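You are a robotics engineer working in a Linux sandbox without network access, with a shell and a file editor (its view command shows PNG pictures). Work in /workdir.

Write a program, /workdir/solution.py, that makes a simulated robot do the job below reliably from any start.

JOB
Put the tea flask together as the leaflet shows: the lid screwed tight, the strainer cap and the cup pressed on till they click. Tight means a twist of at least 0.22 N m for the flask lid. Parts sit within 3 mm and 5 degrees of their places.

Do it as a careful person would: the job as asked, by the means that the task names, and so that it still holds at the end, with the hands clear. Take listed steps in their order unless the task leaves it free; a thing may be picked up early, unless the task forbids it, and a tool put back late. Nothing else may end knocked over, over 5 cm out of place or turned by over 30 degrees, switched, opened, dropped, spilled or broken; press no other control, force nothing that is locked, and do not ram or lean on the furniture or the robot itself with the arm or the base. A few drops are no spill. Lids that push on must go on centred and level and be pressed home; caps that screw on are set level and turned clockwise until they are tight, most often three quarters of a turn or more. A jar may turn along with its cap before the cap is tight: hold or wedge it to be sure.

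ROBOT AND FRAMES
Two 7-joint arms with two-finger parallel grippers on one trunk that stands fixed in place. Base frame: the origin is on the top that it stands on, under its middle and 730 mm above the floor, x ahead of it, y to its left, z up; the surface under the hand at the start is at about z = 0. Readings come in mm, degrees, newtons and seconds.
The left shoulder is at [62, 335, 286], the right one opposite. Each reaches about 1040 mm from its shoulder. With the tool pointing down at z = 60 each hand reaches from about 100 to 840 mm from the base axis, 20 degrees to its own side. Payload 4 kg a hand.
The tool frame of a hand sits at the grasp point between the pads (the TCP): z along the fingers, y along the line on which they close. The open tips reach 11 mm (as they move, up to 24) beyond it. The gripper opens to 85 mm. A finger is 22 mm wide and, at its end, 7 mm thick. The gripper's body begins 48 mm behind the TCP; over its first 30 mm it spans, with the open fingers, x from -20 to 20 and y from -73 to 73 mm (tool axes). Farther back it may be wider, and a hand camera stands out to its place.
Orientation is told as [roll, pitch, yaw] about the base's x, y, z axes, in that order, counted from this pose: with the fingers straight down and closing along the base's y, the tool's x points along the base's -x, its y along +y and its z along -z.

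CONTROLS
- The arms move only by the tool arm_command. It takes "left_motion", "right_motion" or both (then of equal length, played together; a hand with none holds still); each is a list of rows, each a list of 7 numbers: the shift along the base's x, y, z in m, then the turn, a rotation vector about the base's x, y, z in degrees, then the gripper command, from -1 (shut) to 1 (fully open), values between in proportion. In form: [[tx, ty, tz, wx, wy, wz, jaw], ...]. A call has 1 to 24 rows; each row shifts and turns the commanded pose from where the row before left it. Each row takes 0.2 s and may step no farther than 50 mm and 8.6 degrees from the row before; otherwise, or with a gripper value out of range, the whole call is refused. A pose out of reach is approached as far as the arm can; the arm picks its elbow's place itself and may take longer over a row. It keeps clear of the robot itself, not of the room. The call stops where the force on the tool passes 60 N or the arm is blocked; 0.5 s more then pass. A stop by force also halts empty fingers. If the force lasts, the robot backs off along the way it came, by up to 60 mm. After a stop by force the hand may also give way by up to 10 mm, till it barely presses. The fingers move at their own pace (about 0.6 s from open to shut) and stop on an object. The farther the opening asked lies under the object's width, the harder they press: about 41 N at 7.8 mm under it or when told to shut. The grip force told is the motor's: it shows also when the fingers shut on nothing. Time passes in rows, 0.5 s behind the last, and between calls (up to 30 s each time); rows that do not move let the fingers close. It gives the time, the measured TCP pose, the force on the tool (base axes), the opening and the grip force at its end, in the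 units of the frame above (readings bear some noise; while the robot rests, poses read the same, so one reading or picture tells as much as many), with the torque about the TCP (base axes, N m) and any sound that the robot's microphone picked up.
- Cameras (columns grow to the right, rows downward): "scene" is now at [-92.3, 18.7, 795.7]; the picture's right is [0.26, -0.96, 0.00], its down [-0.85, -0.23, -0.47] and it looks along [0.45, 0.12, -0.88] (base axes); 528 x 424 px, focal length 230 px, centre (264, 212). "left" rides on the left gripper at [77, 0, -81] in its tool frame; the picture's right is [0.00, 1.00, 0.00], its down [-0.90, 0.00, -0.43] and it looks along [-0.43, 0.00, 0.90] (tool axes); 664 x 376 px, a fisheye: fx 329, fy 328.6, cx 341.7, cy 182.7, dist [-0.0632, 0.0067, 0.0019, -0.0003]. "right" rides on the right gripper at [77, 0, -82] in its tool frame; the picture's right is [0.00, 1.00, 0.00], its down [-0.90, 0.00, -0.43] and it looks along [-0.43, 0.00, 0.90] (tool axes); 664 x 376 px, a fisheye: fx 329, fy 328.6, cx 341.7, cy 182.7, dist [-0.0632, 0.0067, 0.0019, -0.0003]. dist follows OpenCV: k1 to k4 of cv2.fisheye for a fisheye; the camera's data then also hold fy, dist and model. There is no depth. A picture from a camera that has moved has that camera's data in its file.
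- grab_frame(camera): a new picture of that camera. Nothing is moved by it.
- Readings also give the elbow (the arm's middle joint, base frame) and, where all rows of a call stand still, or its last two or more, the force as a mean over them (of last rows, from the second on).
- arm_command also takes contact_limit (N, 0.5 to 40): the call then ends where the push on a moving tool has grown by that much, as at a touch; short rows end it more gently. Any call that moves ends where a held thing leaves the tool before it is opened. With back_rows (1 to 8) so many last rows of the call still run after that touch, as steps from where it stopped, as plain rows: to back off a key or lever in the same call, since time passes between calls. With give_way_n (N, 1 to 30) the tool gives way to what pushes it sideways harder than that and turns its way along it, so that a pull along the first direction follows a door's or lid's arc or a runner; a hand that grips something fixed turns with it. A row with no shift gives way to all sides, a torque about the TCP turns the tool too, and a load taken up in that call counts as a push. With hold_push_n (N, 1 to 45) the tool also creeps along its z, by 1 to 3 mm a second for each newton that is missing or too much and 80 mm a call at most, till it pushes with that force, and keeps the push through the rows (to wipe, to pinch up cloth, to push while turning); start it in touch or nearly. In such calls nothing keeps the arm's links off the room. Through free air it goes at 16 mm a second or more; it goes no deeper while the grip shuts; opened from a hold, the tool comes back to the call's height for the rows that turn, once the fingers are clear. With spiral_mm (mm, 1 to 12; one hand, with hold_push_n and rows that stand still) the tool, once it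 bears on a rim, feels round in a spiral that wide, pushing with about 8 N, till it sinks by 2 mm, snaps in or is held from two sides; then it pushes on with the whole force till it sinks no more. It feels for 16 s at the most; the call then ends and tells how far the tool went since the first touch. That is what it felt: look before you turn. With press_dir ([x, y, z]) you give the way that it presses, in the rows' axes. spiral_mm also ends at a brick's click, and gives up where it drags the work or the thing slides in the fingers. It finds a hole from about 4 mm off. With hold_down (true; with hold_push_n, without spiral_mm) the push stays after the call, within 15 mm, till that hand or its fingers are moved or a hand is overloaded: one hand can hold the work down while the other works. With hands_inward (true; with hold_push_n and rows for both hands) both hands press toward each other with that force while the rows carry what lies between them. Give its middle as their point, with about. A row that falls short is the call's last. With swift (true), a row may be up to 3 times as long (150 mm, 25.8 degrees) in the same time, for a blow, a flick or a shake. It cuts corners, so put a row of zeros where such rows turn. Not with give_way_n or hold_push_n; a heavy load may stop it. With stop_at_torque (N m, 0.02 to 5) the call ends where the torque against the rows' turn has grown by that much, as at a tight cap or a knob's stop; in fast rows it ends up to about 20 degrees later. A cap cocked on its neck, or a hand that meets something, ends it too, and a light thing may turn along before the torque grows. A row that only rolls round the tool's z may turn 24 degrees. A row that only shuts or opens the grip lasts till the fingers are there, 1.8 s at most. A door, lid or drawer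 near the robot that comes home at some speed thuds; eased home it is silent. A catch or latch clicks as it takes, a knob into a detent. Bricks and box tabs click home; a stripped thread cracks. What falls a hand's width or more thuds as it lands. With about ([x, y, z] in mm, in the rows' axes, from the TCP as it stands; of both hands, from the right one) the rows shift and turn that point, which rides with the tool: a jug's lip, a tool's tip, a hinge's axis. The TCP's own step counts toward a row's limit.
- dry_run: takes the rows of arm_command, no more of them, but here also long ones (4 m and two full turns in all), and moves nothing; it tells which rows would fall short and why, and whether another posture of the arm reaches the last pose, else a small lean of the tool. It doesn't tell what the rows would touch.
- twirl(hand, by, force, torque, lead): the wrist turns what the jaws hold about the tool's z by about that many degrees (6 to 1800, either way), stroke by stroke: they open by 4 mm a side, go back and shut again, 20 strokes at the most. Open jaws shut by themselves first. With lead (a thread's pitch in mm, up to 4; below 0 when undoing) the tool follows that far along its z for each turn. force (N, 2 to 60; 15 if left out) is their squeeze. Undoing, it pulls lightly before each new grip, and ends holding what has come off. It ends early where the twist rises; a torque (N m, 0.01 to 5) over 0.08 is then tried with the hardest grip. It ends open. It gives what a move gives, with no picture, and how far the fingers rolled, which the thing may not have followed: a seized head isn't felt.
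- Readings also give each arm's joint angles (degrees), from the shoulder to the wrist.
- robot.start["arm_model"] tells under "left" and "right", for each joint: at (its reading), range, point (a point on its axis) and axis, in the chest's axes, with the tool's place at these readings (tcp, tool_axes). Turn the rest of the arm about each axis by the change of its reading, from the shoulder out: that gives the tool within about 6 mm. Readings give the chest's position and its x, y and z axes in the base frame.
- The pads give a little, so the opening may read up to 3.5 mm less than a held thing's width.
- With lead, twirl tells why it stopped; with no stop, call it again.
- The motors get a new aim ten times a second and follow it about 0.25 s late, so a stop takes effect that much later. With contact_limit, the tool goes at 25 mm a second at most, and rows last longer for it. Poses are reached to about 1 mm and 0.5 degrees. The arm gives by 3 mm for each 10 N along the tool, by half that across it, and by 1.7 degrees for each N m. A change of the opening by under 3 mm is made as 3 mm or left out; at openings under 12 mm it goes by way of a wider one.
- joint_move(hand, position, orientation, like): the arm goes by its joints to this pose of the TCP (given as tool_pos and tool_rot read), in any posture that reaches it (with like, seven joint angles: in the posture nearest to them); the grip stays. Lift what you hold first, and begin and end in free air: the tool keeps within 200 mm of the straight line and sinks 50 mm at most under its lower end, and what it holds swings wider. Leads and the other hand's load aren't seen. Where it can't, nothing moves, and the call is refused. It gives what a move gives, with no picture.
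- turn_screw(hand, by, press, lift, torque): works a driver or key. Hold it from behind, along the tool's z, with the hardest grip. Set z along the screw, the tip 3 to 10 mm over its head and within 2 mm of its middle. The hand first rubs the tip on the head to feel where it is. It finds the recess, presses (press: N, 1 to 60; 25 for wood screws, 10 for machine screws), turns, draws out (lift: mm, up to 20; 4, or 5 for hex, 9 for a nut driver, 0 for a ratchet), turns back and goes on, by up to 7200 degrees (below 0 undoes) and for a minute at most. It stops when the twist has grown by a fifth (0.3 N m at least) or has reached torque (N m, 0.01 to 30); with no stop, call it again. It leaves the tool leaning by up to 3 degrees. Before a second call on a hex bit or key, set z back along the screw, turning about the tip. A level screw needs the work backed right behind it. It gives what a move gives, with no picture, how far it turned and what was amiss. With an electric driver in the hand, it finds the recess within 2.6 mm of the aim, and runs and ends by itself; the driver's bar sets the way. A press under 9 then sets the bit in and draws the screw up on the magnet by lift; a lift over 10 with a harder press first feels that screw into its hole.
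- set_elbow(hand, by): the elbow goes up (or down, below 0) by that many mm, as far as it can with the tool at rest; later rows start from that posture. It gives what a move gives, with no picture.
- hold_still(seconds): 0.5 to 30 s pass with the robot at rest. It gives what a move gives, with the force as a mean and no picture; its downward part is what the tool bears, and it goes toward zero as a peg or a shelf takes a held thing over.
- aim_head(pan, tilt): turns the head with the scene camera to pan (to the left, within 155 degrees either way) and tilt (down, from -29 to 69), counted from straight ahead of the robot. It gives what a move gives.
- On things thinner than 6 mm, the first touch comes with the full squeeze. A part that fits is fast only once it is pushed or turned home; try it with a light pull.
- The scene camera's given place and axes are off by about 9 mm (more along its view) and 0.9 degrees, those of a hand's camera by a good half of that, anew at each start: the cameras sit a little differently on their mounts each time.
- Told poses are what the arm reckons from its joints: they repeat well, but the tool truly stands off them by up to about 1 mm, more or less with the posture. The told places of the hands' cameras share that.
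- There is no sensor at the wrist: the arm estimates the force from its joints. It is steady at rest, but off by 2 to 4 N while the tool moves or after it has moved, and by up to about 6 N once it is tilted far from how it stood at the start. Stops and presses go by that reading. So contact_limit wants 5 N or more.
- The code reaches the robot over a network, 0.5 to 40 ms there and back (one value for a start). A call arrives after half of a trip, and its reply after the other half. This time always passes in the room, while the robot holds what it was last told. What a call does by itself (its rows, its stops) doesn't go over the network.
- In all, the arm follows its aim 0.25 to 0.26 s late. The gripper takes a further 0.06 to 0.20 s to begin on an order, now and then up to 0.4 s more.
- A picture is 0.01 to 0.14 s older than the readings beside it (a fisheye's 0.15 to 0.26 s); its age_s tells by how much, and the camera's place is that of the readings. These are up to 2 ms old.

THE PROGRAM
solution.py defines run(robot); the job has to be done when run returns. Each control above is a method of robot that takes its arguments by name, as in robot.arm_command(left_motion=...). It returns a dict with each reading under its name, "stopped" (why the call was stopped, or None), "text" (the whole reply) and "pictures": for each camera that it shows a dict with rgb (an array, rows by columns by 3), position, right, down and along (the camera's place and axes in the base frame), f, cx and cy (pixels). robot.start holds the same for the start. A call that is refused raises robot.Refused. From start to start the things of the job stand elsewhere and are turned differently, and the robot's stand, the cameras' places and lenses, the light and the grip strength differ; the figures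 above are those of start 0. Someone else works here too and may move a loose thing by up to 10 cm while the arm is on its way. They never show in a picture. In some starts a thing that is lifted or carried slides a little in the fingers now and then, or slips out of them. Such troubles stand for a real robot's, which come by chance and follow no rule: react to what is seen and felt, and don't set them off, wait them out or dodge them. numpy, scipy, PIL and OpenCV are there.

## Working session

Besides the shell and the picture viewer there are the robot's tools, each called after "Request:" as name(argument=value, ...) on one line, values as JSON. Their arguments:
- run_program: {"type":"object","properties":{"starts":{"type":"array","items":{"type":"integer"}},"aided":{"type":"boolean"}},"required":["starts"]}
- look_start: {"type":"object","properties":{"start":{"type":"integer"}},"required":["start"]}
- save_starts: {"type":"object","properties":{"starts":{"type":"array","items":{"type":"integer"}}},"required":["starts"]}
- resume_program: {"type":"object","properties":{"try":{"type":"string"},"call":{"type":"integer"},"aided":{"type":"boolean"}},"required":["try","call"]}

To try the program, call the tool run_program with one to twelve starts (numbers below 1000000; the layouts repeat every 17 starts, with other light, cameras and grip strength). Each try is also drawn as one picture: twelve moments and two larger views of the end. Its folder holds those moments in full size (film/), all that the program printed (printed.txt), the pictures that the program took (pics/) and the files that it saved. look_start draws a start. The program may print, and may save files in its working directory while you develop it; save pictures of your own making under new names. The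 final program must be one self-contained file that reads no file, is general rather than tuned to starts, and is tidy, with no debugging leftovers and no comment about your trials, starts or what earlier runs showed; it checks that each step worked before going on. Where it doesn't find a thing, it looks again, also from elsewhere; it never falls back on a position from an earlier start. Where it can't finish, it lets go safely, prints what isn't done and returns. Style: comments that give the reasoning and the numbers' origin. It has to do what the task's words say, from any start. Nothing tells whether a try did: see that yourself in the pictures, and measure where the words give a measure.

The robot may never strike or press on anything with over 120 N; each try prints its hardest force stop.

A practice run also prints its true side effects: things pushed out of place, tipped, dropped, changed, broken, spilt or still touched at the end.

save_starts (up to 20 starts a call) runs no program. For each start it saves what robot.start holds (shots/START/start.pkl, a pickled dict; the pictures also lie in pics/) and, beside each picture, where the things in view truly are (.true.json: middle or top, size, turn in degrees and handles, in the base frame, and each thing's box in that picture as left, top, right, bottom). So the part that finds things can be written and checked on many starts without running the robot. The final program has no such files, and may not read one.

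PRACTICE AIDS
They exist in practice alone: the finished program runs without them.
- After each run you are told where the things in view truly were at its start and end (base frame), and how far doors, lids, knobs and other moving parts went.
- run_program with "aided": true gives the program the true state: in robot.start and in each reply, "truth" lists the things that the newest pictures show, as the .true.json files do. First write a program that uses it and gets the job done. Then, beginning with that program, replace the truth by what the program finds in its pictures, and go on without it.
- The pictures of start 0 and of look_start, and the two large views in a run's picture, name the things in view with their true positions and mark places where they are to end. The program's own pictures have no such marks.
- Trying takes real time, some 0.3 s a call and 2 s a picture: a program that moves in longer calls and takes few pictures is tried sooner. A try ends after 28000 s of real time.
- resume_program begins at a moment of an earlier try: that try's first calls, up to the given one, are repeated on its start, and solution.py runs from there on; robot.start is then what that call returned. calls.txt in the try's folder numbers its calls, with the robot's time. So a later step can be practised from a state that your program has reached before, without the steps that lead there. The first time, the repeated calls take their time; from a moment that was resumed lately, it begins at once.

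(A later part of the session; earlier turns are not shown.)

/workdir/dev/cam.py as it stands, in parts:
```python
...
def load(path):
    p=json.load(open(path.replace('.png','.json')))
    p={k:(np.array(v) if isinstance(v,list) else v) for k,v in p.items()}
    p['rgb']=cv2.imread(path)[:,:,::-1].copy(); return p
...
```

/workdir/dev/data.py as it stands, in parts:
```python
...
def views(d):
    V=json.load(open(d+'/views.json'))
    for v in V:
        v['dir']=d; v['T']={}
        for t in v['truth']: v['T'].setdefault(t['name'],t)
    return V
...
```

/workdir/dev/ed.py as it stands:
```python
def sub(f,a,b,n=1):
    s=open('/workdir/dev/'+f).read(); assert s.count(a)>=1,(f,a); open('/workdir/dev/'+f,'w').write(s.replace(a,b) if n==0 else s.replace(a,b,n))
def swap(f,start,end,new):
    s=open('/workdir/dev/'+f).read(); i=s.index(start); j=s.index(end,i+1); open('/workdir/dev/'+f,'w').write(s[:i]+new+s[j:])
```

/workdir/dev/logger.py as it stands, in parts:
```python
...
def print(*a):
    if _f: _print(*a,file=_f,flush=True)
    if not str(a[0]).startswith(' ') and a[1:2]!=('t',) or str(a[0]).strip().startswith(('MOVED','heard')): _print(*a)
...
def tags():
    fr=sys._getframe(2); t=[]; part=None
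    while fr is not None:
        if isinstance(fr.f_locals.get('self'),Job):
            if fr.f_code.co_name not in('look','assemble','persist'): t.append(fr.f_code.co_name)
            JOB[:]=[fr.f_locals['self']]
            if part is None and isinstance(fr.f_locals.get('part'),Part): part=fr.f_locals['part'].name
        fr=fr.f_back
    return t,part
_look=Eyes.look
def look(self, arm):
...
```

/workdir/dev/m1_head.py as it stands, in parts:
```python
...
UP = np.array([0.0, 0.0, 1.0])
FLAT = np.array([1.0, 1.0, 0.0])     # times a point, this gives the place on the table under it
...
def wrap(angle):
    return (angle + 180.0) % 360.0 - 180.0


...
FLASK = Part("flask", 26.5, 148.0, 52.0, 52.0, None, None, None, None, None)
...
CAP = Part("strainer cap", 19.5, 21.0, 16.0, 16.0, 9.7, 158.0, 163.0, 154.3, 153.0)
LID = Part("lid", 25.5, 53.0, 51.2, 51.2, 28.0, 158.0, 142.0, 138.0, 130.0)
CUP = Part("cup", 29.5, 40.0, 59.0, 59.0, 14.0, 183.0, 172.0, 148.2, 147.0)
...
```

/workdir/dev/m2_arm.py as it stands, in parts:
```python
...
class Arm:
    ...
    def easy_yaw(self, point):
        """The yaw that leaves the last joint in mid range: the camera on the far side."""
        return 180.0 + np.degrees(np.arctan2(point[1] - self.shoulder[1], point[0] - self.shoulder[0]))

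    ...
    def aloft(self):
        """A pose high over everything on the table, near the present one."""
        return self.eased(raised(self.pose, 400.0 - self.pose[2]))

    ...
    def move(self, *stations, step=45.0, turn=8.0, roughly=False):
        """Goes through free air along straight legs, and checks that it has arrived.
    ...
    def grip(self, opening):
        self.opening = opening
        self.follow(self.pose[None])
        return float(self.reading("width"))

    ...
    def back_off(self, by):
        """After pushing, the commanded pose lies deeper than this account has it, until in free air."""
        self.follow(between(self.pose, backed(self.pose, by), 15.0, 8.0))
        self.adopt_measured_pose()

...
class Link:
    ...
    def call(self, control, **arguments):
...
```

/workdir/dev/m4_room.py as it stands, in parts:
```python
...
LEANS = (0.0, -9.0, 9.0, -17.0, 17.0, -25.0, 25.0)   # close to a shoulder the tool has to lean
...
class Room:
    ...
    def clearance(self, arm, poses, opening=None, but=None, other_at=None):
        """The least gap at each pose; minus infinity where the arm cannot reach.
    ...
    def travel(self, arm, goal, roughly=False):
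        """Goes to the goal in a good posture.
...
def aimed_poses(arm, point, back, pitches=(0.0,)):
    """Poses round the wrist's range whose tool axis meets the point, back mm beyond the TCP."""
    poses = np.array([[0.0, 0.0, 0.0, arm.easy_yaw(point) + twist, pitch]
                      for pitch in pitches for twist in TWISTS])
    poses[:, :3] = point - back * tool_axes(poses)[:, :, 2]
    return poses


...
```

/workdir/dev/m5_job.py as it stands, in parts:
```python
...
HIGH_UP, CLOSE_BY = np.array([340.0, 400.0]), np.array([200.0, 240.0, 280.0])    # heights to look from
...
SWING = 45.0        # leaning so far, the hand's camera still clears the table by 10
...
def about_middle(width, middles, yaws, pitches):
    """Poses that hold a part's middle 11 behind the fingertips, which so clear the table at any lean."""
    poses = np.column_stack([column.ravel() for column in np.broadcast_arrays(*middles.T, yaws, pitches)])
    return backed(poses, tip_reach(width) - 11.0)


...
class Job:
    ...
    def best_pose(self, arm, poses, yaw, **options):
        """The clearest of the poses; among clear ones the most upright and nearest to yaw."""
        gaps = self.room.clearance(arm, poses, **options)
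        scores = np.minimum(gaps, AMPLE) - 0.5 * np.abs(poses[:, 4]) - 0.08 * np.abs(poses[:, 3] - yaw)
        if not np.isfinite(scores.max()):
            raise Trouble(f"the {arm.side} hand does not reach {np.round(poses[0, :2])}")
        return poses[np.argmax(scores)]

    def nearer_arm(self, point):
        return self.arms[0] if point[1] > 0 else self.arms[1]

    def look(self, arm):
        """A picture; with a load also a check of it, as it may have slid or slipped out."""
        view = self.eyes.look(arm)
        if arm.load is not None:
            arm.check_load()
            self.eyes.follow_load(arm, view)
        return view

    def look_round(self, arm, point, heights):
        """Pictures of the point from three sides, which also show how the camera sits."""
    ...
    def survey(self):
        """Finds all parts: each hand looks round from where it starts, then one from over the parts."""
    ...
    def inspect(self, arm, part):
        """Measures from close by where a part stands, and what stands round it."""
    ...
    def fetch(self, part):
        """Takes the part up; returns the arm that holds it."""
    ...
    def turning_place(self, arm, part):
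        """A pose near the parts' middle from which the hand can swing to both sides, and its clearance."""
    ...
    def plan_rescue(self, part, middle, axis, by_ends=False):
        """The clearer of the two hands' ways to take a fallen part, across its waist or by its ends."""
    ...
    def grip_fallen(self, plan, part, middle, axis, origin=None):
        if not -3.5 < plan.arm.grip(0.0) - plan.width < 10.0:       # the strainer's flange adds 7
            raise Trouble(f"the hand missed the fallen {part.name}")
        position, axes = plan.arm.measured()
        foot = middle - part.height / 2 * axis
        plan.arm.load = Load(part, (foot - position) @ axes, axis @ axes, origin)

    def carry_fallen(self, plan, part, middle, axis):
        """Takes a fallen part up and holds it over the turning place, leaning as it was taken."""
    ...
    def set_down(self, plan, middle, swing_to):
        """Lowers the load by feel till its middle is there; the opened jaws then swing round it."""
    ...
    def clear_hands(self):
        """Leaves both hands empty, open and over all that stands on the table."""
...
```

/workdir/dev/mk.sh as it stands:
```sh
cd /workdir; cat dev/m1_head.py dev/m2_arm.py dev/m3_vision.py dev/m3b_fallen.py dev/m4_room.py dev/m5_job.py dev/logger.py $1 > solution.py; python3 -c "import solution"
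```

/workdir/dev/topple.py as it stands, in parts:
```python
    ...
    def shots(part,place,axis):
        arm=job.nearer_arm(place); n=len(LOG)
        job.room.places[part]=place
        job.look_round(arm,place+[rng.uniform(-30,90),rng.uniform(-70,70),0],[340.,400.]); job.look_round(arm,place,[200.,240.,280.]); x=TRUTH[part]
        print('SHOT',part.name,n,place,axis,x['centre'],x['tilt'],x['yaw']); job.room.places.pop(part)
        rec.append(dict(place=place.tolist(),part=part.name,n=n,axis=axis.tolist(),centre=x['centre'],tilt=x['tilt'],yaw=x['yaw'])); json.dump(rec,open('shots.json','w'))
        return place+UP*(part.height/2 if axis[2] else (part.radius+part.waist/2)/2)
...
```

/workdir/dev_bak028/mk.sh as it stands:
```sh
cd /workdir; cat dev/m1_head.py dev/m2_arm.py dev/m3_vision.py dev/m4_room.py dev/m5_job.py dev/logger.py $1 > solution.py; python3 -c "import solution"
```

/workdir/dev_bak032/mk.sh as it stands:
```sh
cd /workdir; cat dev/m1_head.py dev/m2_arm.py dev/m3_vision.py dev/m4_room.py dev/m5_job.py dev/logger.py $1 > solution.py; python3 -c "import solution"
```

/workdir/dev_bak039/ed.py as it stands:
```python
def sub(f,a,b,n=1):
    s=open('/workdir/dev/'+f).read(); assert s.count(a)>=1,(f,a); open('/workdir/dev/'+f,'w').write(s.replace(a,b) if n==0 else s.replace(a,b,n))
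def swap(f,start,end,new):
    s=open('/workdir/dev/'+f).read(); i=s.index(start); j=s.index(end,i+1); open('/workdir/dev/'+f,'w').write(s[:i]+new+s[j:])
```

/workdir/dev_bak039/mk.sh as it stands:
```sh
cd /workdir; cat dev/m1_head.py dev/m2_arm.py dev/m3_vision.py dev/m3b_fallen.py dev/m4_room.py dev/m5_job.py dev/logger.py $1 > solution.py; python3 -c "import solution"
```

```bash
cd /workdir; cp -r dev dev_bak041; cat > dev/collect2.py <<'EOF'


def run(robot):
    """dev: tips cap, lid and cup over and takes pictures of them"""
    job=Job(robot); job.survey(); rng=np.random.default_rng(int(job.room.places[FLASK][0]*10)); shots=[]
    def shoot(arm,part,axis=None):
        job.link.call('hold_still',seconds=3); job.room.travel(arm,arm.aloft(),roughly=True); job.look(arm)
        x=TRUTH[part]; c=np.array(x['centre'])*FLAT; arm=job.nearer_arm(c); n=len(LOG)
        job.look_round(arm,c+[40,60,0],HIGH_UP); job.look_round(arm,c,CLOSE_BY); x=TRUTH[part]
        if axis is not None:
            for way in (axis,-axis):
                poses=np.vstack([aimed_poses(arm,c+70*way+h*UP,120.,LEANS) for h in (80.,120.)])
                out=np.degrees(np.arctan2(way[1],way[0]))+180; easy=arm.easy_yaw(c)
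                job.room.travel(arm,job.best_pose(arm,poses,easy+wrap(out-easy)),roughly=True); job.look(arm)
        shots.append(dict(part=part.name,n=n,centre=x['centre'],tilt=x['tilt'],yaw=x['yaw'],axis=None if axis is None else axis.tolist())); json.dump(shots,open('shots2.json','w'))
        print('SHOT',part.name,n,x['centre'],x['tilt'],x['yaw'])
        job.room.places[part]=np.array(x['centre'])*FLAT
    for part in (CAP,LID,CUP):
      try:
        job.clear_hands()
        if part is CAP:
            arm=job.fetch(part); t,_=job.turning_place(arm,LID)
            poses=aimed_poses(arm,t[:3]*FLAT+rng.uniform(70,150)*UP,0.,(60.,70.,80.,-60.,-70.,-80.))
            g=job.room.clearance(arm,poses); p=poses[np.argmax(np.minimum(g,30)+.1*np.abs(poses[:,4]))]
            job.room.travel(arm,np.array([*p[:2],250,p[3],0])); arm.move(np.array([*p[:2],250,p[3],0]),np.array([*p[:2],200,p[3],p[4]]),p)
            arm.load=None; arm.grip(50.); arm.back_off(30.); arm.grip(85.); arm.move(np.array([*arm.pose[:2],250,p[3],0])); shoot(arm,part)
        else:
            arm=job.nearer_arm(job.room.places[part]); job.inspect(arm,part)
            middle=job.room.places.pop(part)+part.height/2*UP
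            plan=job.plan_rescue(part,middle,UP); job.carry_fallen(plan,part,middle,UP); place,yaw=plan.turning[:3]*FLAT,plan.turning[3]
            lean=rng.choice([-SWING,SWING]); job.set_down(plan,place+part.height/2*UP,lean); job.grip_fallen(plan,part,place+part.height/2*UP,UP)
            plan.arm.move(*about_middle(part.waist,place+52*UP,yaw,np.linspace(lean,-lean,7)),step=20.,turn=5.)
            axis=plan.arm.axes@plan.arm.load.axis*FLAT
            job.set_down(plan,place+part.radius*UP,0.); plan.arm.back_off(70.); plan.arm.grip(85.); shoot(plan.arm,part,axis/np.linalg.norm(axis))
      except Trouble as e: print('TROUBLE',e)
EOF
sh dev/mk.sh dev/collect2.py
```

```text
(no output)
```

Request:
run_program(starts=[66,1,2,9,11,13,4,16], aided=true)

```text
start 66: the program crashed; ended at 140 s after 72 calls; force stops 0; side effects: none; picture: runs/043_start66/film.png
truly, at the start (base frame, mm): tea flask middle [318.0, -196.0, 74.0], turned 23.0 degrees; seal ring middle [229.0, 149.0, 5.0], turned -171.0 degrees; tea strainer middle [304.0, 110.0, 33.0], turned 109.0 degrees; strainer cap middle [146.0, 45.0, 11.0], turned -130.0 degrees; flask lid middle [318.0, 231.0, 27.0], turned 177.0 degrees; flask cup middle [124.0, 149.0, 20.0], turned -170.0 degrees; flask leaflet middle [556.0, 131.0, 133.0], turned -99.0 degrees; tall guest glass middle [392.0, -283.0, 50.0], turned 99.0 degrees; dimpled guest glass middle [310.0, -288.0, 28.0], turned 37.0 degrees; guest cup middle [480.0, -283.0, 36.0], turned -86.0 degrees; guest cup middle [224.0, -283.0, 36.0], turned 111.0 degrees; guest cup middle [311.0, -375.0, 36.0], turned -50.0 degrees; dimpled guest glass middle [395.0, -380.0, 28.0], turned 50.0 degrees; guest cup middle [478.0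, -379.0, 36.0], turned 51.0 degrees
truly, at the end (base frame, mm): tea flask middle [318.0, -196.0, 74.0], turned 23.0 degrees; seal ring middle [229.0, 149.0, 5.0], turned -171.0 degrees; tea strainer middle [304.0, 110.0, 33.0], turned 109.0 degrees; strainer cap middle [279.0, -30.0, 13.0], turned -10.0 degrees; flask lid middle [318.0, 231.0, 27.0], turned 177.0 degrees; flask cup middle [124.0, 149.0, 20.0], turned -170.0 degrees; flask leaflet middle [556.0, 131.0, 133.0], turned -99.0 degrees
Traceback (most recent call last):
  File "solution.py", line 1717, in run
    arm.load=None; arm.grip(50.); arm.back_off(30.); arm.grip(85.); arm.move(np.array([*arm.pose[:2],250,p[3],0])); shoot(arm,part)
                                                                                                                    ~~~~~^^^^^^^^^^
  File "solution.py", line 1698, in shoot
    job.link.call('hold_still',seconds=3); job.room.travel(arm,arm.aloft(),roughly=True); job.look(arm)
                                                                                          ~~~~~~~~^^^^^
  File "solution.py", line 1106, in look
    view = self.eyes.look(arm)
  File "solution.py", line 1657, in look
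    if old and p not in job.fitted and p not in held and np.abs(np.array(old['centre'])-x['centre']).max()>8 and t[0] not in ('seen_on_flask',) and old['centre'][2]<100 and x['centre'][2]<100:
                                                                                                                 ~^^^
IndexError: list index out of range

start 1: the program crashed; ended at 181 s after 90 calls; force stops 0; side effects: none; picture: runs/043_start1/film.png
truly, at the start (base frame, mm): tea flask middle [241.0, -188.0, 74.0], turned -99.0 degrees; seal ring middle [91.0, -91.0, 5.0], turned -174.0 degrees; tea strainer middle [611.0, -223.0, 33.0], turned 89.0 degrees; strainer cap middle [336.0, 16.0, 11.0], turned 153.0 degrees; flask lid middle [466.0, -56.0, 27.0], turned 173.0 degrees; flask cup middle [562.0, -55.0, 20.0], turned 123.0 degrees; tall guest glass middle [733.0, 42.0, 50.0], turned -171.0 degrees; flask leaflet middle [329.0, 175.0, 133.0], turned 1.0 degrees; dimpled guest glass middle [738.0, -40.0, 28.0], turned 127.0 degrees; guest cup middle [733.0, 130.0, 36.0], turned 4.0 degrees; guest cup middle [733.0, -126.0, 36.0], turned -159.0 degrees; guest cup middle [825.0, -39.0, 36.0], turned 40.0 degrees; dimpled guest glass middle [830.0, 45.0, 28.0], turned 140.0 degrees; guest cup middle [829.0, 128.0, 36.0], turned 141.0 degrees; dimpled guest glass middle [829.0, -125.0, 28.0], turned -171.0 degrees
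truly, at the end (base frame, mm): tea flask middle [241.0, -188.0, 74.0], turned -99.0 degrees; seal ring middle [91.0, -91.0, 5.0], turned -174.0 degrees; tea strainer middle [611.0, -223.0, 33.0], turned 89.0 degrees; strainer cap middle [402.0, -1.0, 11.0], turned 149.0 degrees; flask lid middle [402.0, -72.0, 26.0], turned 57.0 degrees; flask cup middle [562.0, -55.0, 20.0], turned 123.0 degrees; flask leaflet middle [329.0, 175.0, 133.0], turned 1.0 degrees
    MOVED strainer cap [336.0, 16.0, 11.0] -> [402.0, -1.0, 11.0] tilt 0 t 105.8 ['still_there', 'fetch']
TROUBLE the strainer cap is no longer where it was
Traceback (most recent call last):
  File "solution.py", line 1725, in run
    job.set_down(plan,place+part.radius*UP,0.); plan.arm.back_off(70.); plan.arm.grip(85.); shoot(plan.arm,part,axis/np.linalg.norm(axis))
                                                                                            ~~~~~^^^^^^^^^^^^^^^^^^^^^^^^^^^^^^^^^^^^^^^^^
  File "solution.py", line 1698, in shoot
    job.link.call('hold_still',seconds=3); job.room.travel(arm,arm.aloft(),roughly=True); job.look(arm)
                                                                                          ~~~~~~~~^^^^^
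  File "solution.py", line 1106, in look
    view = self.eyes.look(arm)
  File "solution.py", line 1657, in look
    if old and p not in job.fitted and p not in held and np.abs(np.array(old['centre'])-x['centre']).max()>8 and t[0] not in ('seen_on_flask',) and old['centre'][2]<100 and x['centre'][2]<100:
                                                                                                                 ~^^^
IndexError: list index out of range

start 2: the program crashed; ended at 149 s after 74 calls; force stops 0; side effects: none; picture: runs/043_start2/film.png
truly, at the start (base frame, mm): tea flask middle [596.0, -174.0, 74.0], turned 133.0 degrees; seal ring middle [144.0, -157.0, 5.0], turned 39.0 degrees; tea strainer middle [582.0, -51.0, 33.0], turned -159.0 degrees; strainer cap middle [251.0, -101.0, 11.0], turned -40.0 degrees; flask lid middle [365.0, -78.0, 27.0], turned 3.0 degrees; flask cup middle [387.0, -198.0, 20.0], turned 112.0 degrees; flask leaflet middle [420.0, 157.0, 133.0], turned -11.0 degrees; tall guest glass middle [733.0, 42.0, 50.0], turned -171.0 degrees; guest cup middle [733.0, 130.0, 36.0], turned 4.0 degrees
truly, at the end (base frame, mm): tea flask middle [596.0, -174.0, 74.0], turned 133.0 degrees; seal ring middle [144.0, -157.0, 5.0], turned 39.0 degrees; tea strainer middle [582.0, -51.0, 33.0], turned -159.0 degrees; strainer cap middle [556.0, -7.0, 11.0], turned -35.0 degrees; flask lid middle [365.0, -78.0, 27.0], turned 3.0 degrees; flask cup middle [387.0, -198.0, 20.0], turned 112.0 degrees; flask leaflet middle [420.0, 157.0, 133.0], turned -11.0 degrees
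Traceback (most recent call last):
  File "solution.py", line 1717, in run
    arm.load=None; arm.grip(50.); arm.back_off(30.); arm.grip(85.); arm.move(np.array([*arm.pose[:2],250,p[3],0])); shoot(arm,part)
                                                                                                                    ~~~~~^^^^^^^^^^
  File "solution.py", line 1698, in shoot
    job.link.call('hold_still',seconds=3); job.room.travel(arm,arm.aloft(),roughly=True); job.look(arm)
                                                                                          ~~~~~~~~^^^^^
  File "solution.py", line 1106, in look
    view = self.eyes.look(arm)
  File "solution.py", line 1657, in look
    if old and p not in job.fitted and p not in held and np.abs(np.array(old['centre'])-x['centre']).max()>8 and t[0] not in ('seen_on_flask',) and old['centre'][2]<100 and x['centre'][2]<100:
                                                                                                                 ~^^^
IndexError: list index out of range

start 9: the program crashed; ended at 126 s after 72 calls; force stops 0; side effects: none; picture: runs/043_start9/film.png
truly, at the start (base frame, mm): tea flask middle [266.0, 594.0, 74.0], turned -95.0 degrees; seal ring middle [241.0, 760.0, 5.0], turned 147.0 degrees; tea strainer middle [135.0, 661.0, 33.0], turned -161.0 degrees; strainer cap middle [344.0, 803.0, 11.0], turned 69.0 degrees; flask lid middle [270.0, 442.0, 27.0], turned 125.0 degrees; flask cup middle [111.0, 559.0, 20.0], turned -105.0 degrees; small tray middle [330.0, 35.0, 9.0], turned -90.0 degrees; guest set leaflet middle [607.0, -85.0, 160.0], turned -90.0 degrees; dimpled guest glass middle [395.0, 220.0, 28.0], turned 50.0 degrees; guest cup middle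 [311.0, 225.0, 36.0], turned -50.0 degrees; guest cup middle [478.0, 220.0, 36.0], turned 51.0 degrees; dimpled guest glass middle [226.0, 221.0, 28.0], turned 99.0 degrees; tall guest glass middle [393.0, 317.0, 50.0], turned 99.0 degrees; dimpled guest glass middle [310.0, 312.0, 28.0], turned 37.0 degrees; guest cup middle [480.0, 317.0, 36.0], turned -86.0 degrees; guest cup middle [224.0, 317.0, 36.0], turned 111.0 degrees
truly, at the end (base frame, mm): tea flask middle [266.0, 594.0, 74.0], turned -95.0 degrees; seal ring middle [241.0, 761.0, 5.0], turned 148.0 degrees; tea strainer middle [135.0, 661.0, 33.0], turned -161.0 degrees; strainer cap middle [309.0, 709.0, 11.0], turned 63.0 degrees; flask lid middle [270.0, 442.0, 27.0], turned 125.0 degrees; flask cup middle [111.0, 559.0, 20.0], turned -105.0 degrees; guest set leaflet middle [607.0, -85.0, 160.0], turned -90.0 degrees; small tray middle [330.0, 35.0, 9.0], turned -90.0 degrees; guest cup middle [311.0, 225.0, 36.0], turned -50.0 degrees; dimpled guest glass middle [395.0, 220.0, 28.0], turned 50.0 degrees; guest cup middle [478.0, 220.0, 36.0], turned 51.0 degrees; dimpled guest glass middle [226.0, 221.0, 28.0], turned 99.0 degrees
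Traceback (most recent call last):
  File "solution.py", line 1717, in run
    arm.load=None; arm.grip(50.); arm.back_off(30.); arm.grip(85.); arm.move(np.array([*arm.pose[:2],250,p[3],0])); shoot(arm,part)
                                                                                                                    ~~~~~^^^^^^^^^^
  File "solution.py", line 1698, in shoot
    job.link.call('hold_still',seconds=3); job.room.travel(arm,arm.aloft(),roughly=True); job.look(arm)
                                                                                          ~~~~~~~~^^^^^
  File "solution.py", line 1106, in look
    view = self.eyes.look(arm)
  File "solution.py", line 1657, in look
    if old and p not in job.fitted and p not in held and np.abs(np.array(old['centre'])-x['centre']).max()>8 and t[0] not in ('seen_on_flask',) and old['centre'][2]<100 and x['centre'][2]<100:
                                                                                                                 ~^^^
IndexError: list index out of range

start 11: the program crashed; ended at 250 s after 124 calls; force stops 0; side effects: none; picture: runs/043_start11/film.png
truly, at the start (base frame, mm): tea flask middle [320.0, 53.0, 74.0], turned -158.0 degrees; seal ring middle [293.0, 365.0, 5.0], turned 72.0 degrees; tea strainer middle [217.0, 12.0, 33.0], turned 105.0 degrees; strainer cap middle [282.0, 194.0, 11.0], turned 27.0 degrees; flask lid middle [105.0, -4.0, 27.0], turned -63.0 degrees; flask cup middle [218.0, -74.0, 20.0], turned -120.0 degrees; flask leaflet middle [482.0, 148.0, 133.0], turned -86.0 degrees; tall guest glass middle [342.0, -283.0, 50.0], turned 99.0 degrees; guest cup middle [430.0, -283.0, 36.0], turned -86.0 degrees; dimpled guest glass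 middle [260.0, -288.0, 28.0], turned 37.0 degrees; guest cup middle [174.0, -283.0, 36.0], turned 111.0 degrees; guest cup middle [428.0, -380.0, 36.0], turned 51.0 degrees; dimpled guest glass middle [345.0, -380.0, 28.0], turned 50.0 degrees; guest cup middle [261.0, -375.0, 36.0], turned -50.0 degrees
truly, at the end (base frame, mm): tea flask middle [320.0, 53.0, 74.0], turned -158.0 degrees; seal ring middle [293.0, 365.0, 5.0], turned 72.0 degrees; tea strainer middle [217.0, 12.0, 33.0], turned 105.0 degrees; strainer cap middle [284.0, 193.0, 11.0], turned 27.0 degrees; flask lid middle [73.0, 49.0, 27.0], turned -62.0 degrees; flask cup middle [253.0, -121.0, 29.0], turned 93.0 degrees; tall guest glass middle [342.0, -283.0, 50.0], turned 99.0 degrees; guest cup middle [261.0, -375.0, 36.0], turned -50.0 degrees; dimpled guest glass middle [260.0, -288.0, 28.0], turned 37.0 degrees; guest cup middle [174.0, -283.0, 36.0], turned 111.0 degrees; dimpled guest glass middle [345.0, -380.0, 28.0], turned 50.0 degrees; dimpled guest glass middle [175.0, -379.0, 28.0], turned 99.0 degrees; guest cup middle [428.0, -380.0, 36.0], turned 51.0 degrees; guest cup middle [430.0, -283.0, 36.0], turned -86.0 degrees
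TROUBLE the left hand stayed 44 mm short of a pose (None)
    MOVED strainer cap [282.0, 194.0, 78.0] -> [284.0, 193.0, 11.0] tilt 0 t 145.9 ['look_round', 'inspect']
    MOVED lid [105.0, -4.0, 27.0] -> [73.0, 49.0, 27.0] tilt 0 t 173.4 ['still_lying', 'carry_fallen']
TROUBLE the fallen lid is no longer where it was
Traceback (most recent call last):
  File "solution.py", line 1725, in run
    job.set_down(plan,place+part.radius*UP,0.); plan.arm.back_off(70.); plan.arm.grip(85.); shoot(plan.arm,part,axis/np.linalg.norm(axis))
                                                                                            ~~~~~^^^^^^^^^^^^^^^^^^^^^^^^^^^^^^^^^^^^^^^^^
  File "solution.py", line 1698, in shoot
    job.link.call('hold_still',seconds=3); job.room.travel(arm,arm.aloft(),roughly=True); job.look(arm)
                                                                                          ~~~~~~~~^^^^^
  File "solution.py", line 1106, in look
    view = self.eyes.look(arm)
  File "solution.py", line 1657, in look
    if old and p not in job.fitted and p not in held and np.abs(np.array(old['centre'])-x['centre']).max()>8 and t[0] not in ('seen_on_flask',) and old['centre'][2]<100 and x['centre'][2]<100:
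                                                                                                                 ~^^^
IndexError: list index out of range

start 13: the program crashed; ended at 142 s after 75 calls; force stops 0; side effects: none; picture: runs/043_start13/film.png
truly, at the start (base frame, mm): tea flask middle [198.0, 6.0, 74.0], turned -10.0 degrees; seal ring middle [248.0, 122.0, 5.0], turned -59.0 degrees; tea strainer middle [189.0, 215.0, 33.0], turned -104.0 degrees; strainer cap middle [218.0, 305.0, 11.0], turned 129.0 degrees; flask lid middle [293.0, 215.0, 27.0], turned -79.0 degrees; flask cup middle [87.0, 143.0, 20.0], turned 61.0 degrees; flask leaflet middle [492.0, 216.0, 133.0], turned -74.0 degrees; tall guest glass middle [342.0, -233.0, 50.0], turned 99.0 degrees; guest cup middle [430.0, -233.0, 36.0], turned -86.0 degrees; ventilator leaflet middle [429.0, 800.0, 133.0], turned -90.0 degrees; cracked propeller middle [130.0, 565.0, 16.0], turned -70.0 degrees; dimpled guest glass middle [260.0, -238.0, 28.0], turned 37.0 degrees; guest cup middle [174.0, -233.0, 36.0], turned 111.0 degrees; wire guard middle [130.0, 800.0, 145.0], turned -90.0 degrees; thumb nut middle [130.0, 800.0, 131.0], turned -90.0 degrees; guest cup middle [428.0, -330.0, 36.0], turned 51.0 degrees
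truly, at the end (base frame, mm): tea flask middle [198.0, 6.0, 74.0], turned -10.0 degrees; seal ring middle [246.0, 130.0, 5.0], turned -61.0 degrees; tea strainer middle [189.0, 215.0, 33.0], turned -104.0 degrees; strainer cap middle [246.0, 60.0, 11.0], turned 98.0 degrees; flask lid middle [293.0, 215.0, 27.0], turned -79.0 degrees; flask cup middle [87.0, 143.0, 20.0], turned 61.0 degrees; wire guard middle [130.0, 800.0, 145.0], turned -90.0 degrees; flask leaflet middle [492.0, 216.0, 133.0], turned -74.0 degrees; cracked propeller middle [130.0, 565.0, 16.0], turned -70.0 degrees; tall guest glass middle [342.0, -233.0, 50.0], turned 99.0 degrees; guest cup middle [430.0, -233.0, 36.0], turned -86.0 degrees; ventilator middle [130.0, 800.0, 67.0], turned -90.0 degrees
Traceback (most recent call last):
  File "solution.py", line 1717, in run
    arm.load=None; arm.grip(50.); arm.back_off(30.); arm.grip(85.); arm.move(np.array([*arm.pose[:2],250,p[3],0])); shoot(arm,part)
                                                                                                                    ~~~~~^^^^^^^^^^
  File "solution.py", line 1698, in shoot
    job.link.call('hold_still',seconds=3); job.room.travel(arm,arm.aloft(),roughly=True); job.look(arm)
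                                                                                          ~~~~~~~~^^^^^
  File "solution.py", line 1106, in look
    view = self.eyes.look(arm)
  File "solution.py", line 1657, in look
    if old and p not in job.fitted and p not in held and np.abs(np.array(old['centre'])-x['centre']).max()>8 and t[0] not in ('seen_on_flask',) and old['centre'][2]<100 and x['centre'][2]<100:
                                                                                                                 ~^^^
IndexError: list index out of range

start 4: the program crashed; ended at 153 s after 76 calls; force stops 0; side effects: none; picture: runs/043_start4/film.png
truly, at the start (base frame, mm): tea flask middle [304.0, -108.0, 74.0], turned -77.0 degrees; seal ring middle [466.0, -86.0, 5.0], turned 3.0 degrees; tea strainer middle [534.0, -187.0, 33.0], turned -32.0 degrees; strainer cap middle [480.0, 12.0, 11.0], turned 169.0 degrees; flask lid middle [197.0, -106.0, 27.0], turned 79.0 degrees; flask cup middle [563.0, -58.0, 20.0], turned 151.0 degrees; flask leaflet middle [434.0, 171.0, 133.0], turned 2.0 degrees; tall guest glass middle [733.0, 42.0, 50.0], turned -171.0 degrees; dimpled guest glass middle [738.0, -40.0, 28.0], turned 127.0 degrees; guest cup middle [733.0, -126.0, 36.0], turned -159.0 degrees; guest cup middle [733.0, 130.0, 36.0], turned 4.0 degrees; guest cup middle [825.0, -39.0, 36.0], turned 40.0 degrees; dimpled guest glass middle [830.0, 45.0, 28.0], turned 140.0 degrees; dimpled guest glass middle [829.0, -125.0, 28.0], turned -171.0 degrees; guest cup middle [829.0, 128.0, 36.0], turned 141.0 degrees
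truly, at the end (base frame, mm): tea flask middle [304.0, -108.0, 74.0], turned -77.0 degrees; seal ring middle [468.0, -79.0, 5.0], turned 3.0 degrees; tea strainer middle [534.0, -187.0, 33.0], turned -32.0 degrees; strainer cap middle [464.0, -121.0, 13.0], turned -153.0 degrees; flask lid middle [197.0, -106.0, 27.0], turned 79.0 degrees; flask cup middle [563.0, -58.0, 20.0], turned 151.0 degrees; flask leaflet middle [434.0, 171.0, 133.0], turned 2.0 degrees
Traceback (most recent call last):
  File "solution.py", line 1717, in run
    arm.load=None; arm.grip(50.); arm.back_off(30.); arm.grip(85.); arm.move(np.array([*arm.pose[:2],250,p[3],0])); shoot(arm,part)
                                                                                                                    ~~~~~^^^^^^^^^^
  File "solution.py", line 1698, in shoot
    job.link.call('hold_still',seconds=3); job.room.travel(arm,arm.aloft(),roughly=True); job.look(arm)
                                                                                          ~~~~~~~~^^^^^
  File "solution.py", line 1106, in look
    view = self.eyes.look(arm)
  File "solution.py", line 1657, in look
    if old and p not in job.fitted and p not in held and np.abs(np.array(old['centre'])-x['centre']).max()>8 and t[0] not in ('seen_on_flask',) and old['centre'][2]<100 and x['centre'][2]<100:
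                                                                                                                 ~^^^
IndexError: list index out of range

start 16: the program crashed; ended at 133 s after 73 calls; force stops 0; side effects: none; picture: runs/043_start16/film.png
truly, at the start (base frame, mm): tea flask middle [218.0, 585.0, 74.0], turned -96.0 degrees; seal ring middle [188.0, 743.0, 5.0], turned 6.0 degrees; tea strainer middle [350.0, 551.0, 33.0], turned 144.0 degrees; strainer cap middle [60.0, 514.0, 11.0], turned -91.0 degrees; flask lid middle [310.0, 364.0, 27.0], turned -42.0 degrees; flask cup middle [191.0, 460.0, 20.0], turned 170.0 degrees; guest cup middle [428.0, 70.0, 36.0], turned 51.0 degrees; dimpled guest glass middle [345.0, 70.0, 28.0], turned 50.0 degrees; guest cup middle [261.0, 75.0, 36.0], turned -50.0 degrees; tall guest glass middle [343.0, 167.0, 50.0], turned 99.0 degrees; guest cup middle [430.0, 167.0, 36.0], turned -86.0 degrees; dimpled guest glass middle [260.0, 162.0, 28.0], turned 37.0 degrees; dimpled guest glass middle [176.0, 71.0, 28.0], turned 99.0 degrees; small tray middle [280.0, -115.0, 9.0], turned -90.0 degrees; guest cup middle [174.0, 167.0, 36.0], turned 111.0 degrees; guest set leaflet middle [557.0, -235.0, 160.0], turned -90.0 degrees
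truly, at the end (base frame, mm): tea flask middle [218.0, 585.0, 74.0], turned -96.0 degrees; seal ring middle [188.0, 743.0, 5.0], turned 6.0 degrees; tea strainer middle [350.0, 551.0, 33.0], turned 144.0 degrees; strainer cap middle [161.0, 683.0, 11.0], turned -32.0 degrees; flask lid middle [310.0, 364.0, 27.0], turned -42.0 degrees; flask cup middle [191.0, 460.0, 20.0], turned 170.0 degrees; guest cup middle [428.0, 70.0, 36.0], turned 51.0 degrees; dimpled guest glass middle [345.0, 70.0, 28.0], turned 50.0 degrees; tall guest glass middle [343.0, 167.0, 50.0], turned 99.0 degrees; guest cup middle [261.0, 75.0, 36.0], turned -50.0 degrees; guest cup middle [430.0, 167.0, 36.0], turned -86.0 degrees; dimpled guest glass middle [260.0, 162.0, 28.0], turned 37.0 degrees; dimpled guest glass middle [176.0, 71.0, 28.0], turned 99.0 degrees; guest set leaflet middle [557.0, -235.0, 160.0], turned -90.0 degrees; small tray middle [280.0, -115.0, 9.0], turned -90.0 degrees; guest cup middle [174.0, 167.0, 36.0], turned 111.0 degrees
Traceback (most recent call last):
  File "solution.py", line 1717, in run
    arm.load=None; arm.grip(50.); arm.back_off(30.); arm.grip(85.); arm.move(np.array([*arm.pose[:2],250,p[3],0])); shoot(arm,part)
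                                                                                                                    ~~~~~^^^^^^^^^^
  File "solution.py", line 1698, in shoot
    job.link.call('hold_still',seconds=3); job.room.travel(arm,arm.aloft(),roughly=True); job.look(arm)
                                                                                          ~~~~~~~~^^^^^
  File "solution.py", line 1106, in look
    view = self.eyes.look(arm)
  File "solution.py", line 1657, in look
    if old and p not in job.fitted and p not in held and np.abs(np.array(old['centre'])-x['centre']).max()>8 and t[0] not in ('seen_on_flask',) and old['centre'][2]<100 and x['centre'][2]<100:
                                                                                                                 ~^^^
IndexError: list index out of range
```

```bash
cd /workdir; python3 - <<'EOF'
import sys; sys.path.insert(0,'dev')
from ed import sub
sub('logger.py',"    return t,part\n","    return t or ['top'],part\n")
EOF
sh dev/mk.sh dev/collect2.py; for d in runs/043_*; do python3 -c "
import json,sys
V=json.load(open('$d/views.json'))
print('$d',[(x['centre'],x['tilt']) for x in V[-1]['truth'] if 'cap' in x['name']])"; done
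```

```text
runs/043_start1 [([402.0, -1.0, 11.0], 0)]
runs/043_start11 [([284.0, 193.0, 11.0], 0)]
runs/043_start13 [([218.0, 305.0, 78.0], 0)]
runs/043_start16 [([60.0, 513.0, 78.0], 0)]
runs/043_start2 [([250.0, -101.0, 79.0], 0)]
runs/043_start4 [([481.0, 11.0, 78.0], 0)]
runs/043_start66 [([146.0, 46.0, 79.0], 0)]
runs/043_start9 [([344.0, 802.0, 79.0], 0)]
```

Request:
run_program(starts=[66,4,2,13,16], aided=true)

```text
start 66: the program ran to its end; ended at 363 s after 188 calls; force stops 0; side effects: none; picture: runs/044_start66/film.png
truly, at the start (base frame, mm): tea flask middle [318.0, -196.0, 74.0], turned 23.0 degrees; seal ring middle [229.0, 149.0, 5.0], turned -171.0 degrees; tea strainer middle [304.0, 110.0, 33.0], turned 109.0 degrees; strainer cap middle [146.0, 45.0, 11.0], turned -130.0 degrees; flask lid middle [318.0, 231.0, 27.0], turned 177.0 degrees; flask cup middle [124.0, 149.0, 20.0], turned -170.0 degrees; flask leaflet middle [556.0, 131.0, 133.0], turned -99.0 degrees; tall guest glass middle [392.0, -283.0, 50.0], turned 99.0 degrees; dimpled guest glass middle [310.0, -288.0, 28.0], turned 37.0 degrees; guest cup middle [480.0, -283.0, 36.0], turned -86.0 degrees; guest cup middle [224.0, -283.0, 36.0], turned 111.0 degrees; guest cup middle [311.0, -375.0, 36.0], turned -50.0 degrees; dimpled guest glass middle [395.0, -380.0, 28.0], turned 50.0 degrees; guest cup middle [478.0, -379.0, 36.0], turned 51.0 degrees
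truly, at the end (base frame, mm): tea flask middle [318.0, -196.0, 74.0], turned 23.0 degrees; seal ring middle [229.0, 149.0, 5.0], turned -171.0 degrees; tea strainer middle [304.0, 110.0, 33.0], turned 109.0 degrees; strainer cap middle [201.0, 40.0, 11.0], turned -150.0 degrees; flask lid middle [263.0, -42.0, 26.0], turned 139.0 degrees; flask cup middle [192.0, 228.0, 29.0], turned 97.0 degrees; flask leaflet middle [556.0, 131.0, 133.0], turned -99.0 degrees; cracked propeller middle [180.0, 515.0, 16.0], turned -70.0 degrees; tall guest glass middle [392.0, -283.0, 50.0], turned 99.0 degrees; dimpled guest glass middle [310.0, -288.0, 28.0], turned 37.0 degrees; guest cup middle [224.0, -283.0, 36.0], turned 111.0 degrees; guest cup middle [311.0, -375.0, 36.0], turned -50.0 degrees; guest cup middle [480.0, -283.0, 36.0], turned -86.0 degrees; dimpled guest glass middle [395.0, -380.0, 28.0], turned 50.0 degrees; guest cup middle [478.0, -379.0, 36.0], turned 51.0 degrees; dimpled guest glass middle [225.0, -379.0, 28.0], turned 99.0 degrees
TROUBLE the strainer cap slipped out of the fingers
    MOVED strainer cap [145.0, 46.0, 78.0] -> [201.0, 40.0, 11.0] tilt 0 t 132.1 ['look_round', 'inspect']
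    MOVED lid [318.0, 231.0, 27.0] -> [263.0, -42.0, 26.0] tilt 90 t 204.6 ['top']
SHOT lid 25 [263.0, -42.0, 26.0] 90 139.0
    MOVED cup [124.0, 149.0, 20.0] -> [192.0, 228.0, 29.0] tilt 90 t 321.1 ['top']
SHOT cup 38 [192.0, 228.0, 29.0] 90 97.0

start 4: the program ran to its end; ended at 399 s after 215 calls; force stops 0; side effects: none; picture: runs/044_start4/film.png
truly, at the start (base frame, mm): tea flask middle [304.0, -108.0, 74.0], turned -77.0 degrees; seal ring middle [466.0, -86.0, 5.0], turned 3.0 degrees; tea strainer middle [534.0, -187.0, 33.0], turned -32.0 degrees; strainer cap middle [480.0, 12.0, 11.0], turned 169.0 degrees; flask lid middle [197.0, -106.0, 27.0], turned 79.0 degrees; flask cup middle [563.0, -58.0, 20.0], turned 151.0 degrees; flask leaflet middle [434.0, 171.0, 133.0], turned 2.0 degrees; tall guest glass middle [733.0, 42.0, 50.0], turned -171.0 degrees; dimpled guest glass middle [738.0, -40.0, 28.0], turned 127.0 degrees; guest cup middle [733.0, -126.0, 36.0], turned -159.0 degrees; guest cup middle [733.0, 130.0, 36.0], turned 4.0 degrees; guest cup middle [825.0, -39.0, 36.0], turned 40.0 degrees; dimpled guest glass middle [830.0, 45.0, 28.0], turned 140.0 degrees; dimpled guest glass middle [829.0, -125.0, 28.0], turned -171.0 degrees; guest cup middle [829.0, 128.0, 36.0], turned 141.0 degrees
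truly, at the end (base frame, mm): tea flask middle [304.0, -108.0, 74.0], turned -77.0 degrees; seal ring middle [468.0, -81.0, 5.0], turned 4.0 degrees; tea strainer middle [534.0, -187.0, 33.0], turned -32.0 degrees; strainer cap middle [449.0, -119.0, 13.0], turned -134.0 degrees; flask lid middle [470.0, -296.0, 26.0], turned -135.0 degrees; flask cup middle [597.0, -321.0, 29.0], turned -19.0 degrees; guest cup middle [733.0, -126.0, 36.0], turned -159.0 degrees; dimpled guest glass middle [738.0, -40.0, 28.0], turned 127.0 degrees; dimpled guest glass middle [829.0, -125.0, 28.0], turned -171.0 degrees; guest cup middle [825.0, -39.0, 36.0], turned 40.0 degrees; tall guest glass middle [733.0, 42.0, 50.0], turned -171.0 degrees; flask leaflet middle [434.0, 171.0, 133.0], turned 2.0 degrees; dimpled guest glass middle [830.0, 45.0, 28.0], turned 140.0 degrees; guest cup middle [733.0, 130.0, 36.0], turned 4.0 degrees
    MOVED strainer cap [480.0, 12.0, 78.0] -> [449.0, -119.0, 13.0] tilt 11 t 155.0 ['top']
SHOT strainer cap 21 [449.0, -119.0, 13.0] 11 -134.0
    MOVED lid [197.0, -106.0, 27.0] -> [470.0, -296.0, 26.0] tilt 90 t 253.9 ['top']
SHOT lid 32 [470.0, -296.0, 26.0] 90 -135.0
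    MOVED cup [563.0, -58.0, 20.0] -> [597.0, -321.0, 29.0] tilt 90 t 366.1 ['top']
SHOT cup 45 [597.0, -321.0, 29.0] 90 -19.0

start 2: the program ran to its end; ended at 392 s after 211 calls; force stops 0; side effects: none; picture: runs/044_start2/film.png
truly, at the start (base frame, mm): tea flask middle [596.0, -174.0, 74.0], turned 133.0 degrees; seal ring middle [144.0, -157.0, 5.0], turned 39.0 degrees; tea strainer middle [582.0, -51.0, 33.0], turned -159.0 degrees; strainer cap middle [251.0, -101.0, 11.0], turned -40.0 degrees; flask lid middle [365.0, -78.0, 27.0], turned 3.0 degrees; flask cup middle [387.0, -198.0, 20.0], turned 112.0 degrees; flask leaflet middle [420.0, 157.0, 133.0], turned -11.0 degrees; tall guest glass middle [733.0, 42.0, 50.0], turned -171.0 degrees; guest cup middle [733.0, 130.0, 36.0], turned 4.0 degrees
truly, at the end (base frame, mm): tea flask middle [596.0, -174.0, 74.0], turned 133.0 degrees; seal ring middle [144.0, -157.0, 5.0], turned 39.0 degrees; tea strainer middle [582.0, -51.0, 33.0], turned -159.0 degrees; strainer cap middle [549.0, -199.0, 13.0], turned -130.0 degrees; flask lid middle [323.0, -87.0, 26.0], turned 63.0 degrees; flask cup middle [447.0, -157.0, 29.0], turned 24.0 degrees; flask leaflet middle [420.0, 157.0, 133.0], turned -11.0 degrees; guest cup middle [733.0, -126.0, 36.0], turned -159.0 degrees; dimpled guest glass middle [738.0, -40.0, 28.0], turned 127.0 degrees; tall guest glass middle [733.0, 42.0, 50.0], turned -171.0 degrees; guest cup middle [733.0, 130.0, 36.0], turned 4.0 degrees; guest cup middle [825.0, -39.0, 36.0], turned 40.0 degrees; dimpled guest glass middle [829.0, -125.0, 28.0], turned -171.0 degrees
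    MOVED strainer cap [251.0, -101.0, 79.0] -> [549.0, -199.0, 13.0] tilt 132 t 149.9 ['top']
SHOT strainer cap 21 [549.0, -199.0, 13.0] 132 -130.0
    MOVED lid [365.0, -78.0, 27.0] -> [323.0, -87.0, 26.0] tilt 90 t 250.8 ['top']
SHOT lid 32 [323.0, -87.0, 26.0] 90 63.0
    MOVED cup [387.0, -198.0, 20.0] -> [447.0, -157.0, 29.0] tilt 90 t 359.0 ['top']
SHOT cup 45 [447.0, -157.0, 29.0] 90 24.0

start 13: the program ran to its end; ended at 412 s after 219 calls; force stops 0; side effects: none; picture: runs/044_start13/film.png
truly, at the start (base frame, mm): tea flask middle [198.0, 6.0, 74.0], turned -10.0 degrees; seal ring middle [248.0, 122.0, 5.0], turned -59.0 degrees; tea strainer middle [189.0, 215.0, 33.0], turned -104.0 degrees; strainer cap middle [218.0, 305.0, 11.0], turned 129.0 degrees; flask lid middle [293.0, 215.0, 27.0], turned -79.0 degrees; flask cup middle [87.0, 143.0, 20.0], turned 61.0 degrees; flask leaflet middle [492.0, 216.0, 133.0], turned -74.0 degrees; tall guest glass middle [342.0, -233.0, 50.0], turned 99.0 degrees; guest cup middle [430.0, -233.0, 36.0], turned -86.0 degrees; ventilator leaflet middle [429.0, 800.0, 133.0], turned -90.0 degrees; cracked propeller middle [130.0, 565.0, 16.0], turned -70.0 degrees; dimpled guest glass middle [260.0, -238.0, 28.0], turned 37.0 degrees; guest cup middle [174.0, -233.0, 36.0], turned 111.0 degrees; wire guard middle [130.0, 800.0, 145.0], turned -90.0 degrees; thumb nut middle [130.0, 800.0, 131.0], turned -90.0 degrees; guest cup middle [428.0, -330.0, 36.0], turned 51.0 degrees
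truly, at the end (base frame, mm): tea flask middle [198.0, 6.0, 74.0], turned -10.0 degrees; seal ring middle [249.0, 125.0, 5.0], turned -59.0 degrees; tea strainer middle [189.0, 215.0, 33.0], turned -104.0 degrees; strainer cap middle [236.0, 87.0, 13.0], turned -93.0 degrees; flask lid middle [332.0, -68.0, 26.0], turned 104.0 degrees; flask cup middle [336.0, 55.0, 29.0], turned -145.0 degrees; flask leaflet middle [492.0, 216.0, 133.0], turned -74.0 degrees; tall guest glass middle [342.0, -233.0, 50.0], turned 99.0 degrees; dimpled guest glass middle [260.0, -238.0, 28.0], turned 37.0 degrees; guest cup middle [430.0, -233.0, 36.0], turned -86.0 degrees; guest cup middle [261.0, -325.0, 36.0], turned -50.0 degrees; guest cup middle [174.0, -233.0, 36.0], turned 111.0 degrees; dimpled guest glass middle [345.0, -330.0, 28.0], turned 50.0 degrees; guest cup middle [428.0, -330.0, 36.0], turned 51.0 degrees; dimpled guest glass middle [175.0, -329.0, 28.0], turned 99.0 degrees
    MOVED strainer cap [218.0, 306.0, 79.0] -> [236.0, 87.0, 13.0] tilt 132 t 143.7 ['top']
SHOT strainer cap 21 [236.0, 87.0, 13.0] 132 -93.0
    MOVED lid [293.0, 215.0, 27.0] -> [332.0, -68.0, 26.0] tilt 90 t 247.6 ['top']
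SHOT lid 32 [332.0, -68.0, 26.0] 90 104.0
    MOVED cup [87.0, 143.0, 20.0] -> [336.0, 55.0, 29.0] tilt 90 t 372.3 ['top']
SHOT cup 45 [336.0, 55.0, 29.0] 90 -145.0

start 16: the program ran to its end; ended at 294 s after 165 calls; force stops 0; side effects: none; picture: runs/044_start16/film.png
truly, at the start (base frame, mm): tea flask middle [218.0, 585.0, 74.0], turned -96.0 degrees; seal ring middle [188.0, 743.0, 5.0], turned 6.0 degrees; tea strainer middle [350.0, 551.0, 33.0], turned 144.0 degrees; strainer cap middle [60.0, 514.0, 11.0], turned -91.0 degrees; flask lid middle [310.0, 364.0, 27.0], turned -42.0 degrees; flask cup middle [191.0, 460.0, 20.0], turned 170.0 degrees; guest cup middle [428.0, 70.0, 36.0], turned 51.0 degrees; dimpled guest glass middle [345.0, 70.0, 28.0], turned 50.0 degrees; guest cup middle [261.0, 75.0, 36.0], turned -50.0 degrees; tall guest glass middle [343.0, 167.0, 50.0], turned 99.0 degrees; guest cup middle [430.0, 167.0, 36.0], turned -86.0 degrees; dimpled guest glass middle [260.0, 162.0, 28.0], turned 37.0 degrees; dimpled guest glass middle [176.0, 71.0, 28.0], turned 99.0 degrees; small tray middle [280.0, -115.0, 9.0], turned -90.0 degrees; guest cup middle [174.0, 167.0, 36.0], turned 111.0 degrees; guest set leaflet middle [557.0, -235.0, 160.0], turned -90.0 degrees
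truly, at the end (base frame, mm): tea flask middle [218.0, 585.0, 74.0], turned -96.0 degrees; seal ring middle [188.0, 743.0, 5.0], turned 6.0 degrees; tea strainer middle [350.0, 551.0, 33.0], turned 144.0 degrees; strainer cap middle [148.0, 687.0, 11.0], turned -25.0 degrees; flask lid middle [247.0, 424.0, 27.0], turned -41.0 degrees; flask cup middle [104.0, 787.0, 29.0], turned 105.0 degrees; cracked propeller middle [130.0, 965.0, 16.0], turned -70.0 degrees; guest cup middle [428.0, 70.0, 36.0], turned 51.0 degrees; dimpled guest glass middle [345.0, 70.0, 28.0], turned 50.0 degrees; tall guest glass middle [343.0, 167.0, 50.0], turned 99.0 degrees; guest cup middle [261.0, 75.0, 36.0], turned -50.0 degrees; guest cup middle [430.0, 167.0, 36.0], turned -86.0 degrees; wire guard middle [130.0, 1200.0, 145.0], turned -90.0 degrees; new propeller middle [130.0, 1200.0, 104.0], turned -90.0 degrees; dimpled guest glass middle [260.0, 162.0, 28.0], turned 37.0 degrees; dimpled guest glass middle [176.0, 71.0, 28.0], turned 99.0 degrees
    MOVED strainer cap [60.0, 514.0, 78.0] -> [148.0, 687.0, 11.0] tilt 0 t 135.0 ['top']
SHOT strainer cap 21 [148.0, 687.0, 11.0] 0 -25.0
    MOVED lid [310.0, 364.0, 27.0] -> [247.0, 424.0, 27.0] tilt 0 t 179.4 ['still_lying', 'carry_fallen']
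TROUBLE the fallen lid is no longer where it was
    MOVED cup [191.0, 460.0, 20.0] -> [104.0, 787.0, 29.0] tilt 90 t 254.8 ['top']
SHOT cup 36 [104.0, 787.0, 29.0] 90 105.0
```

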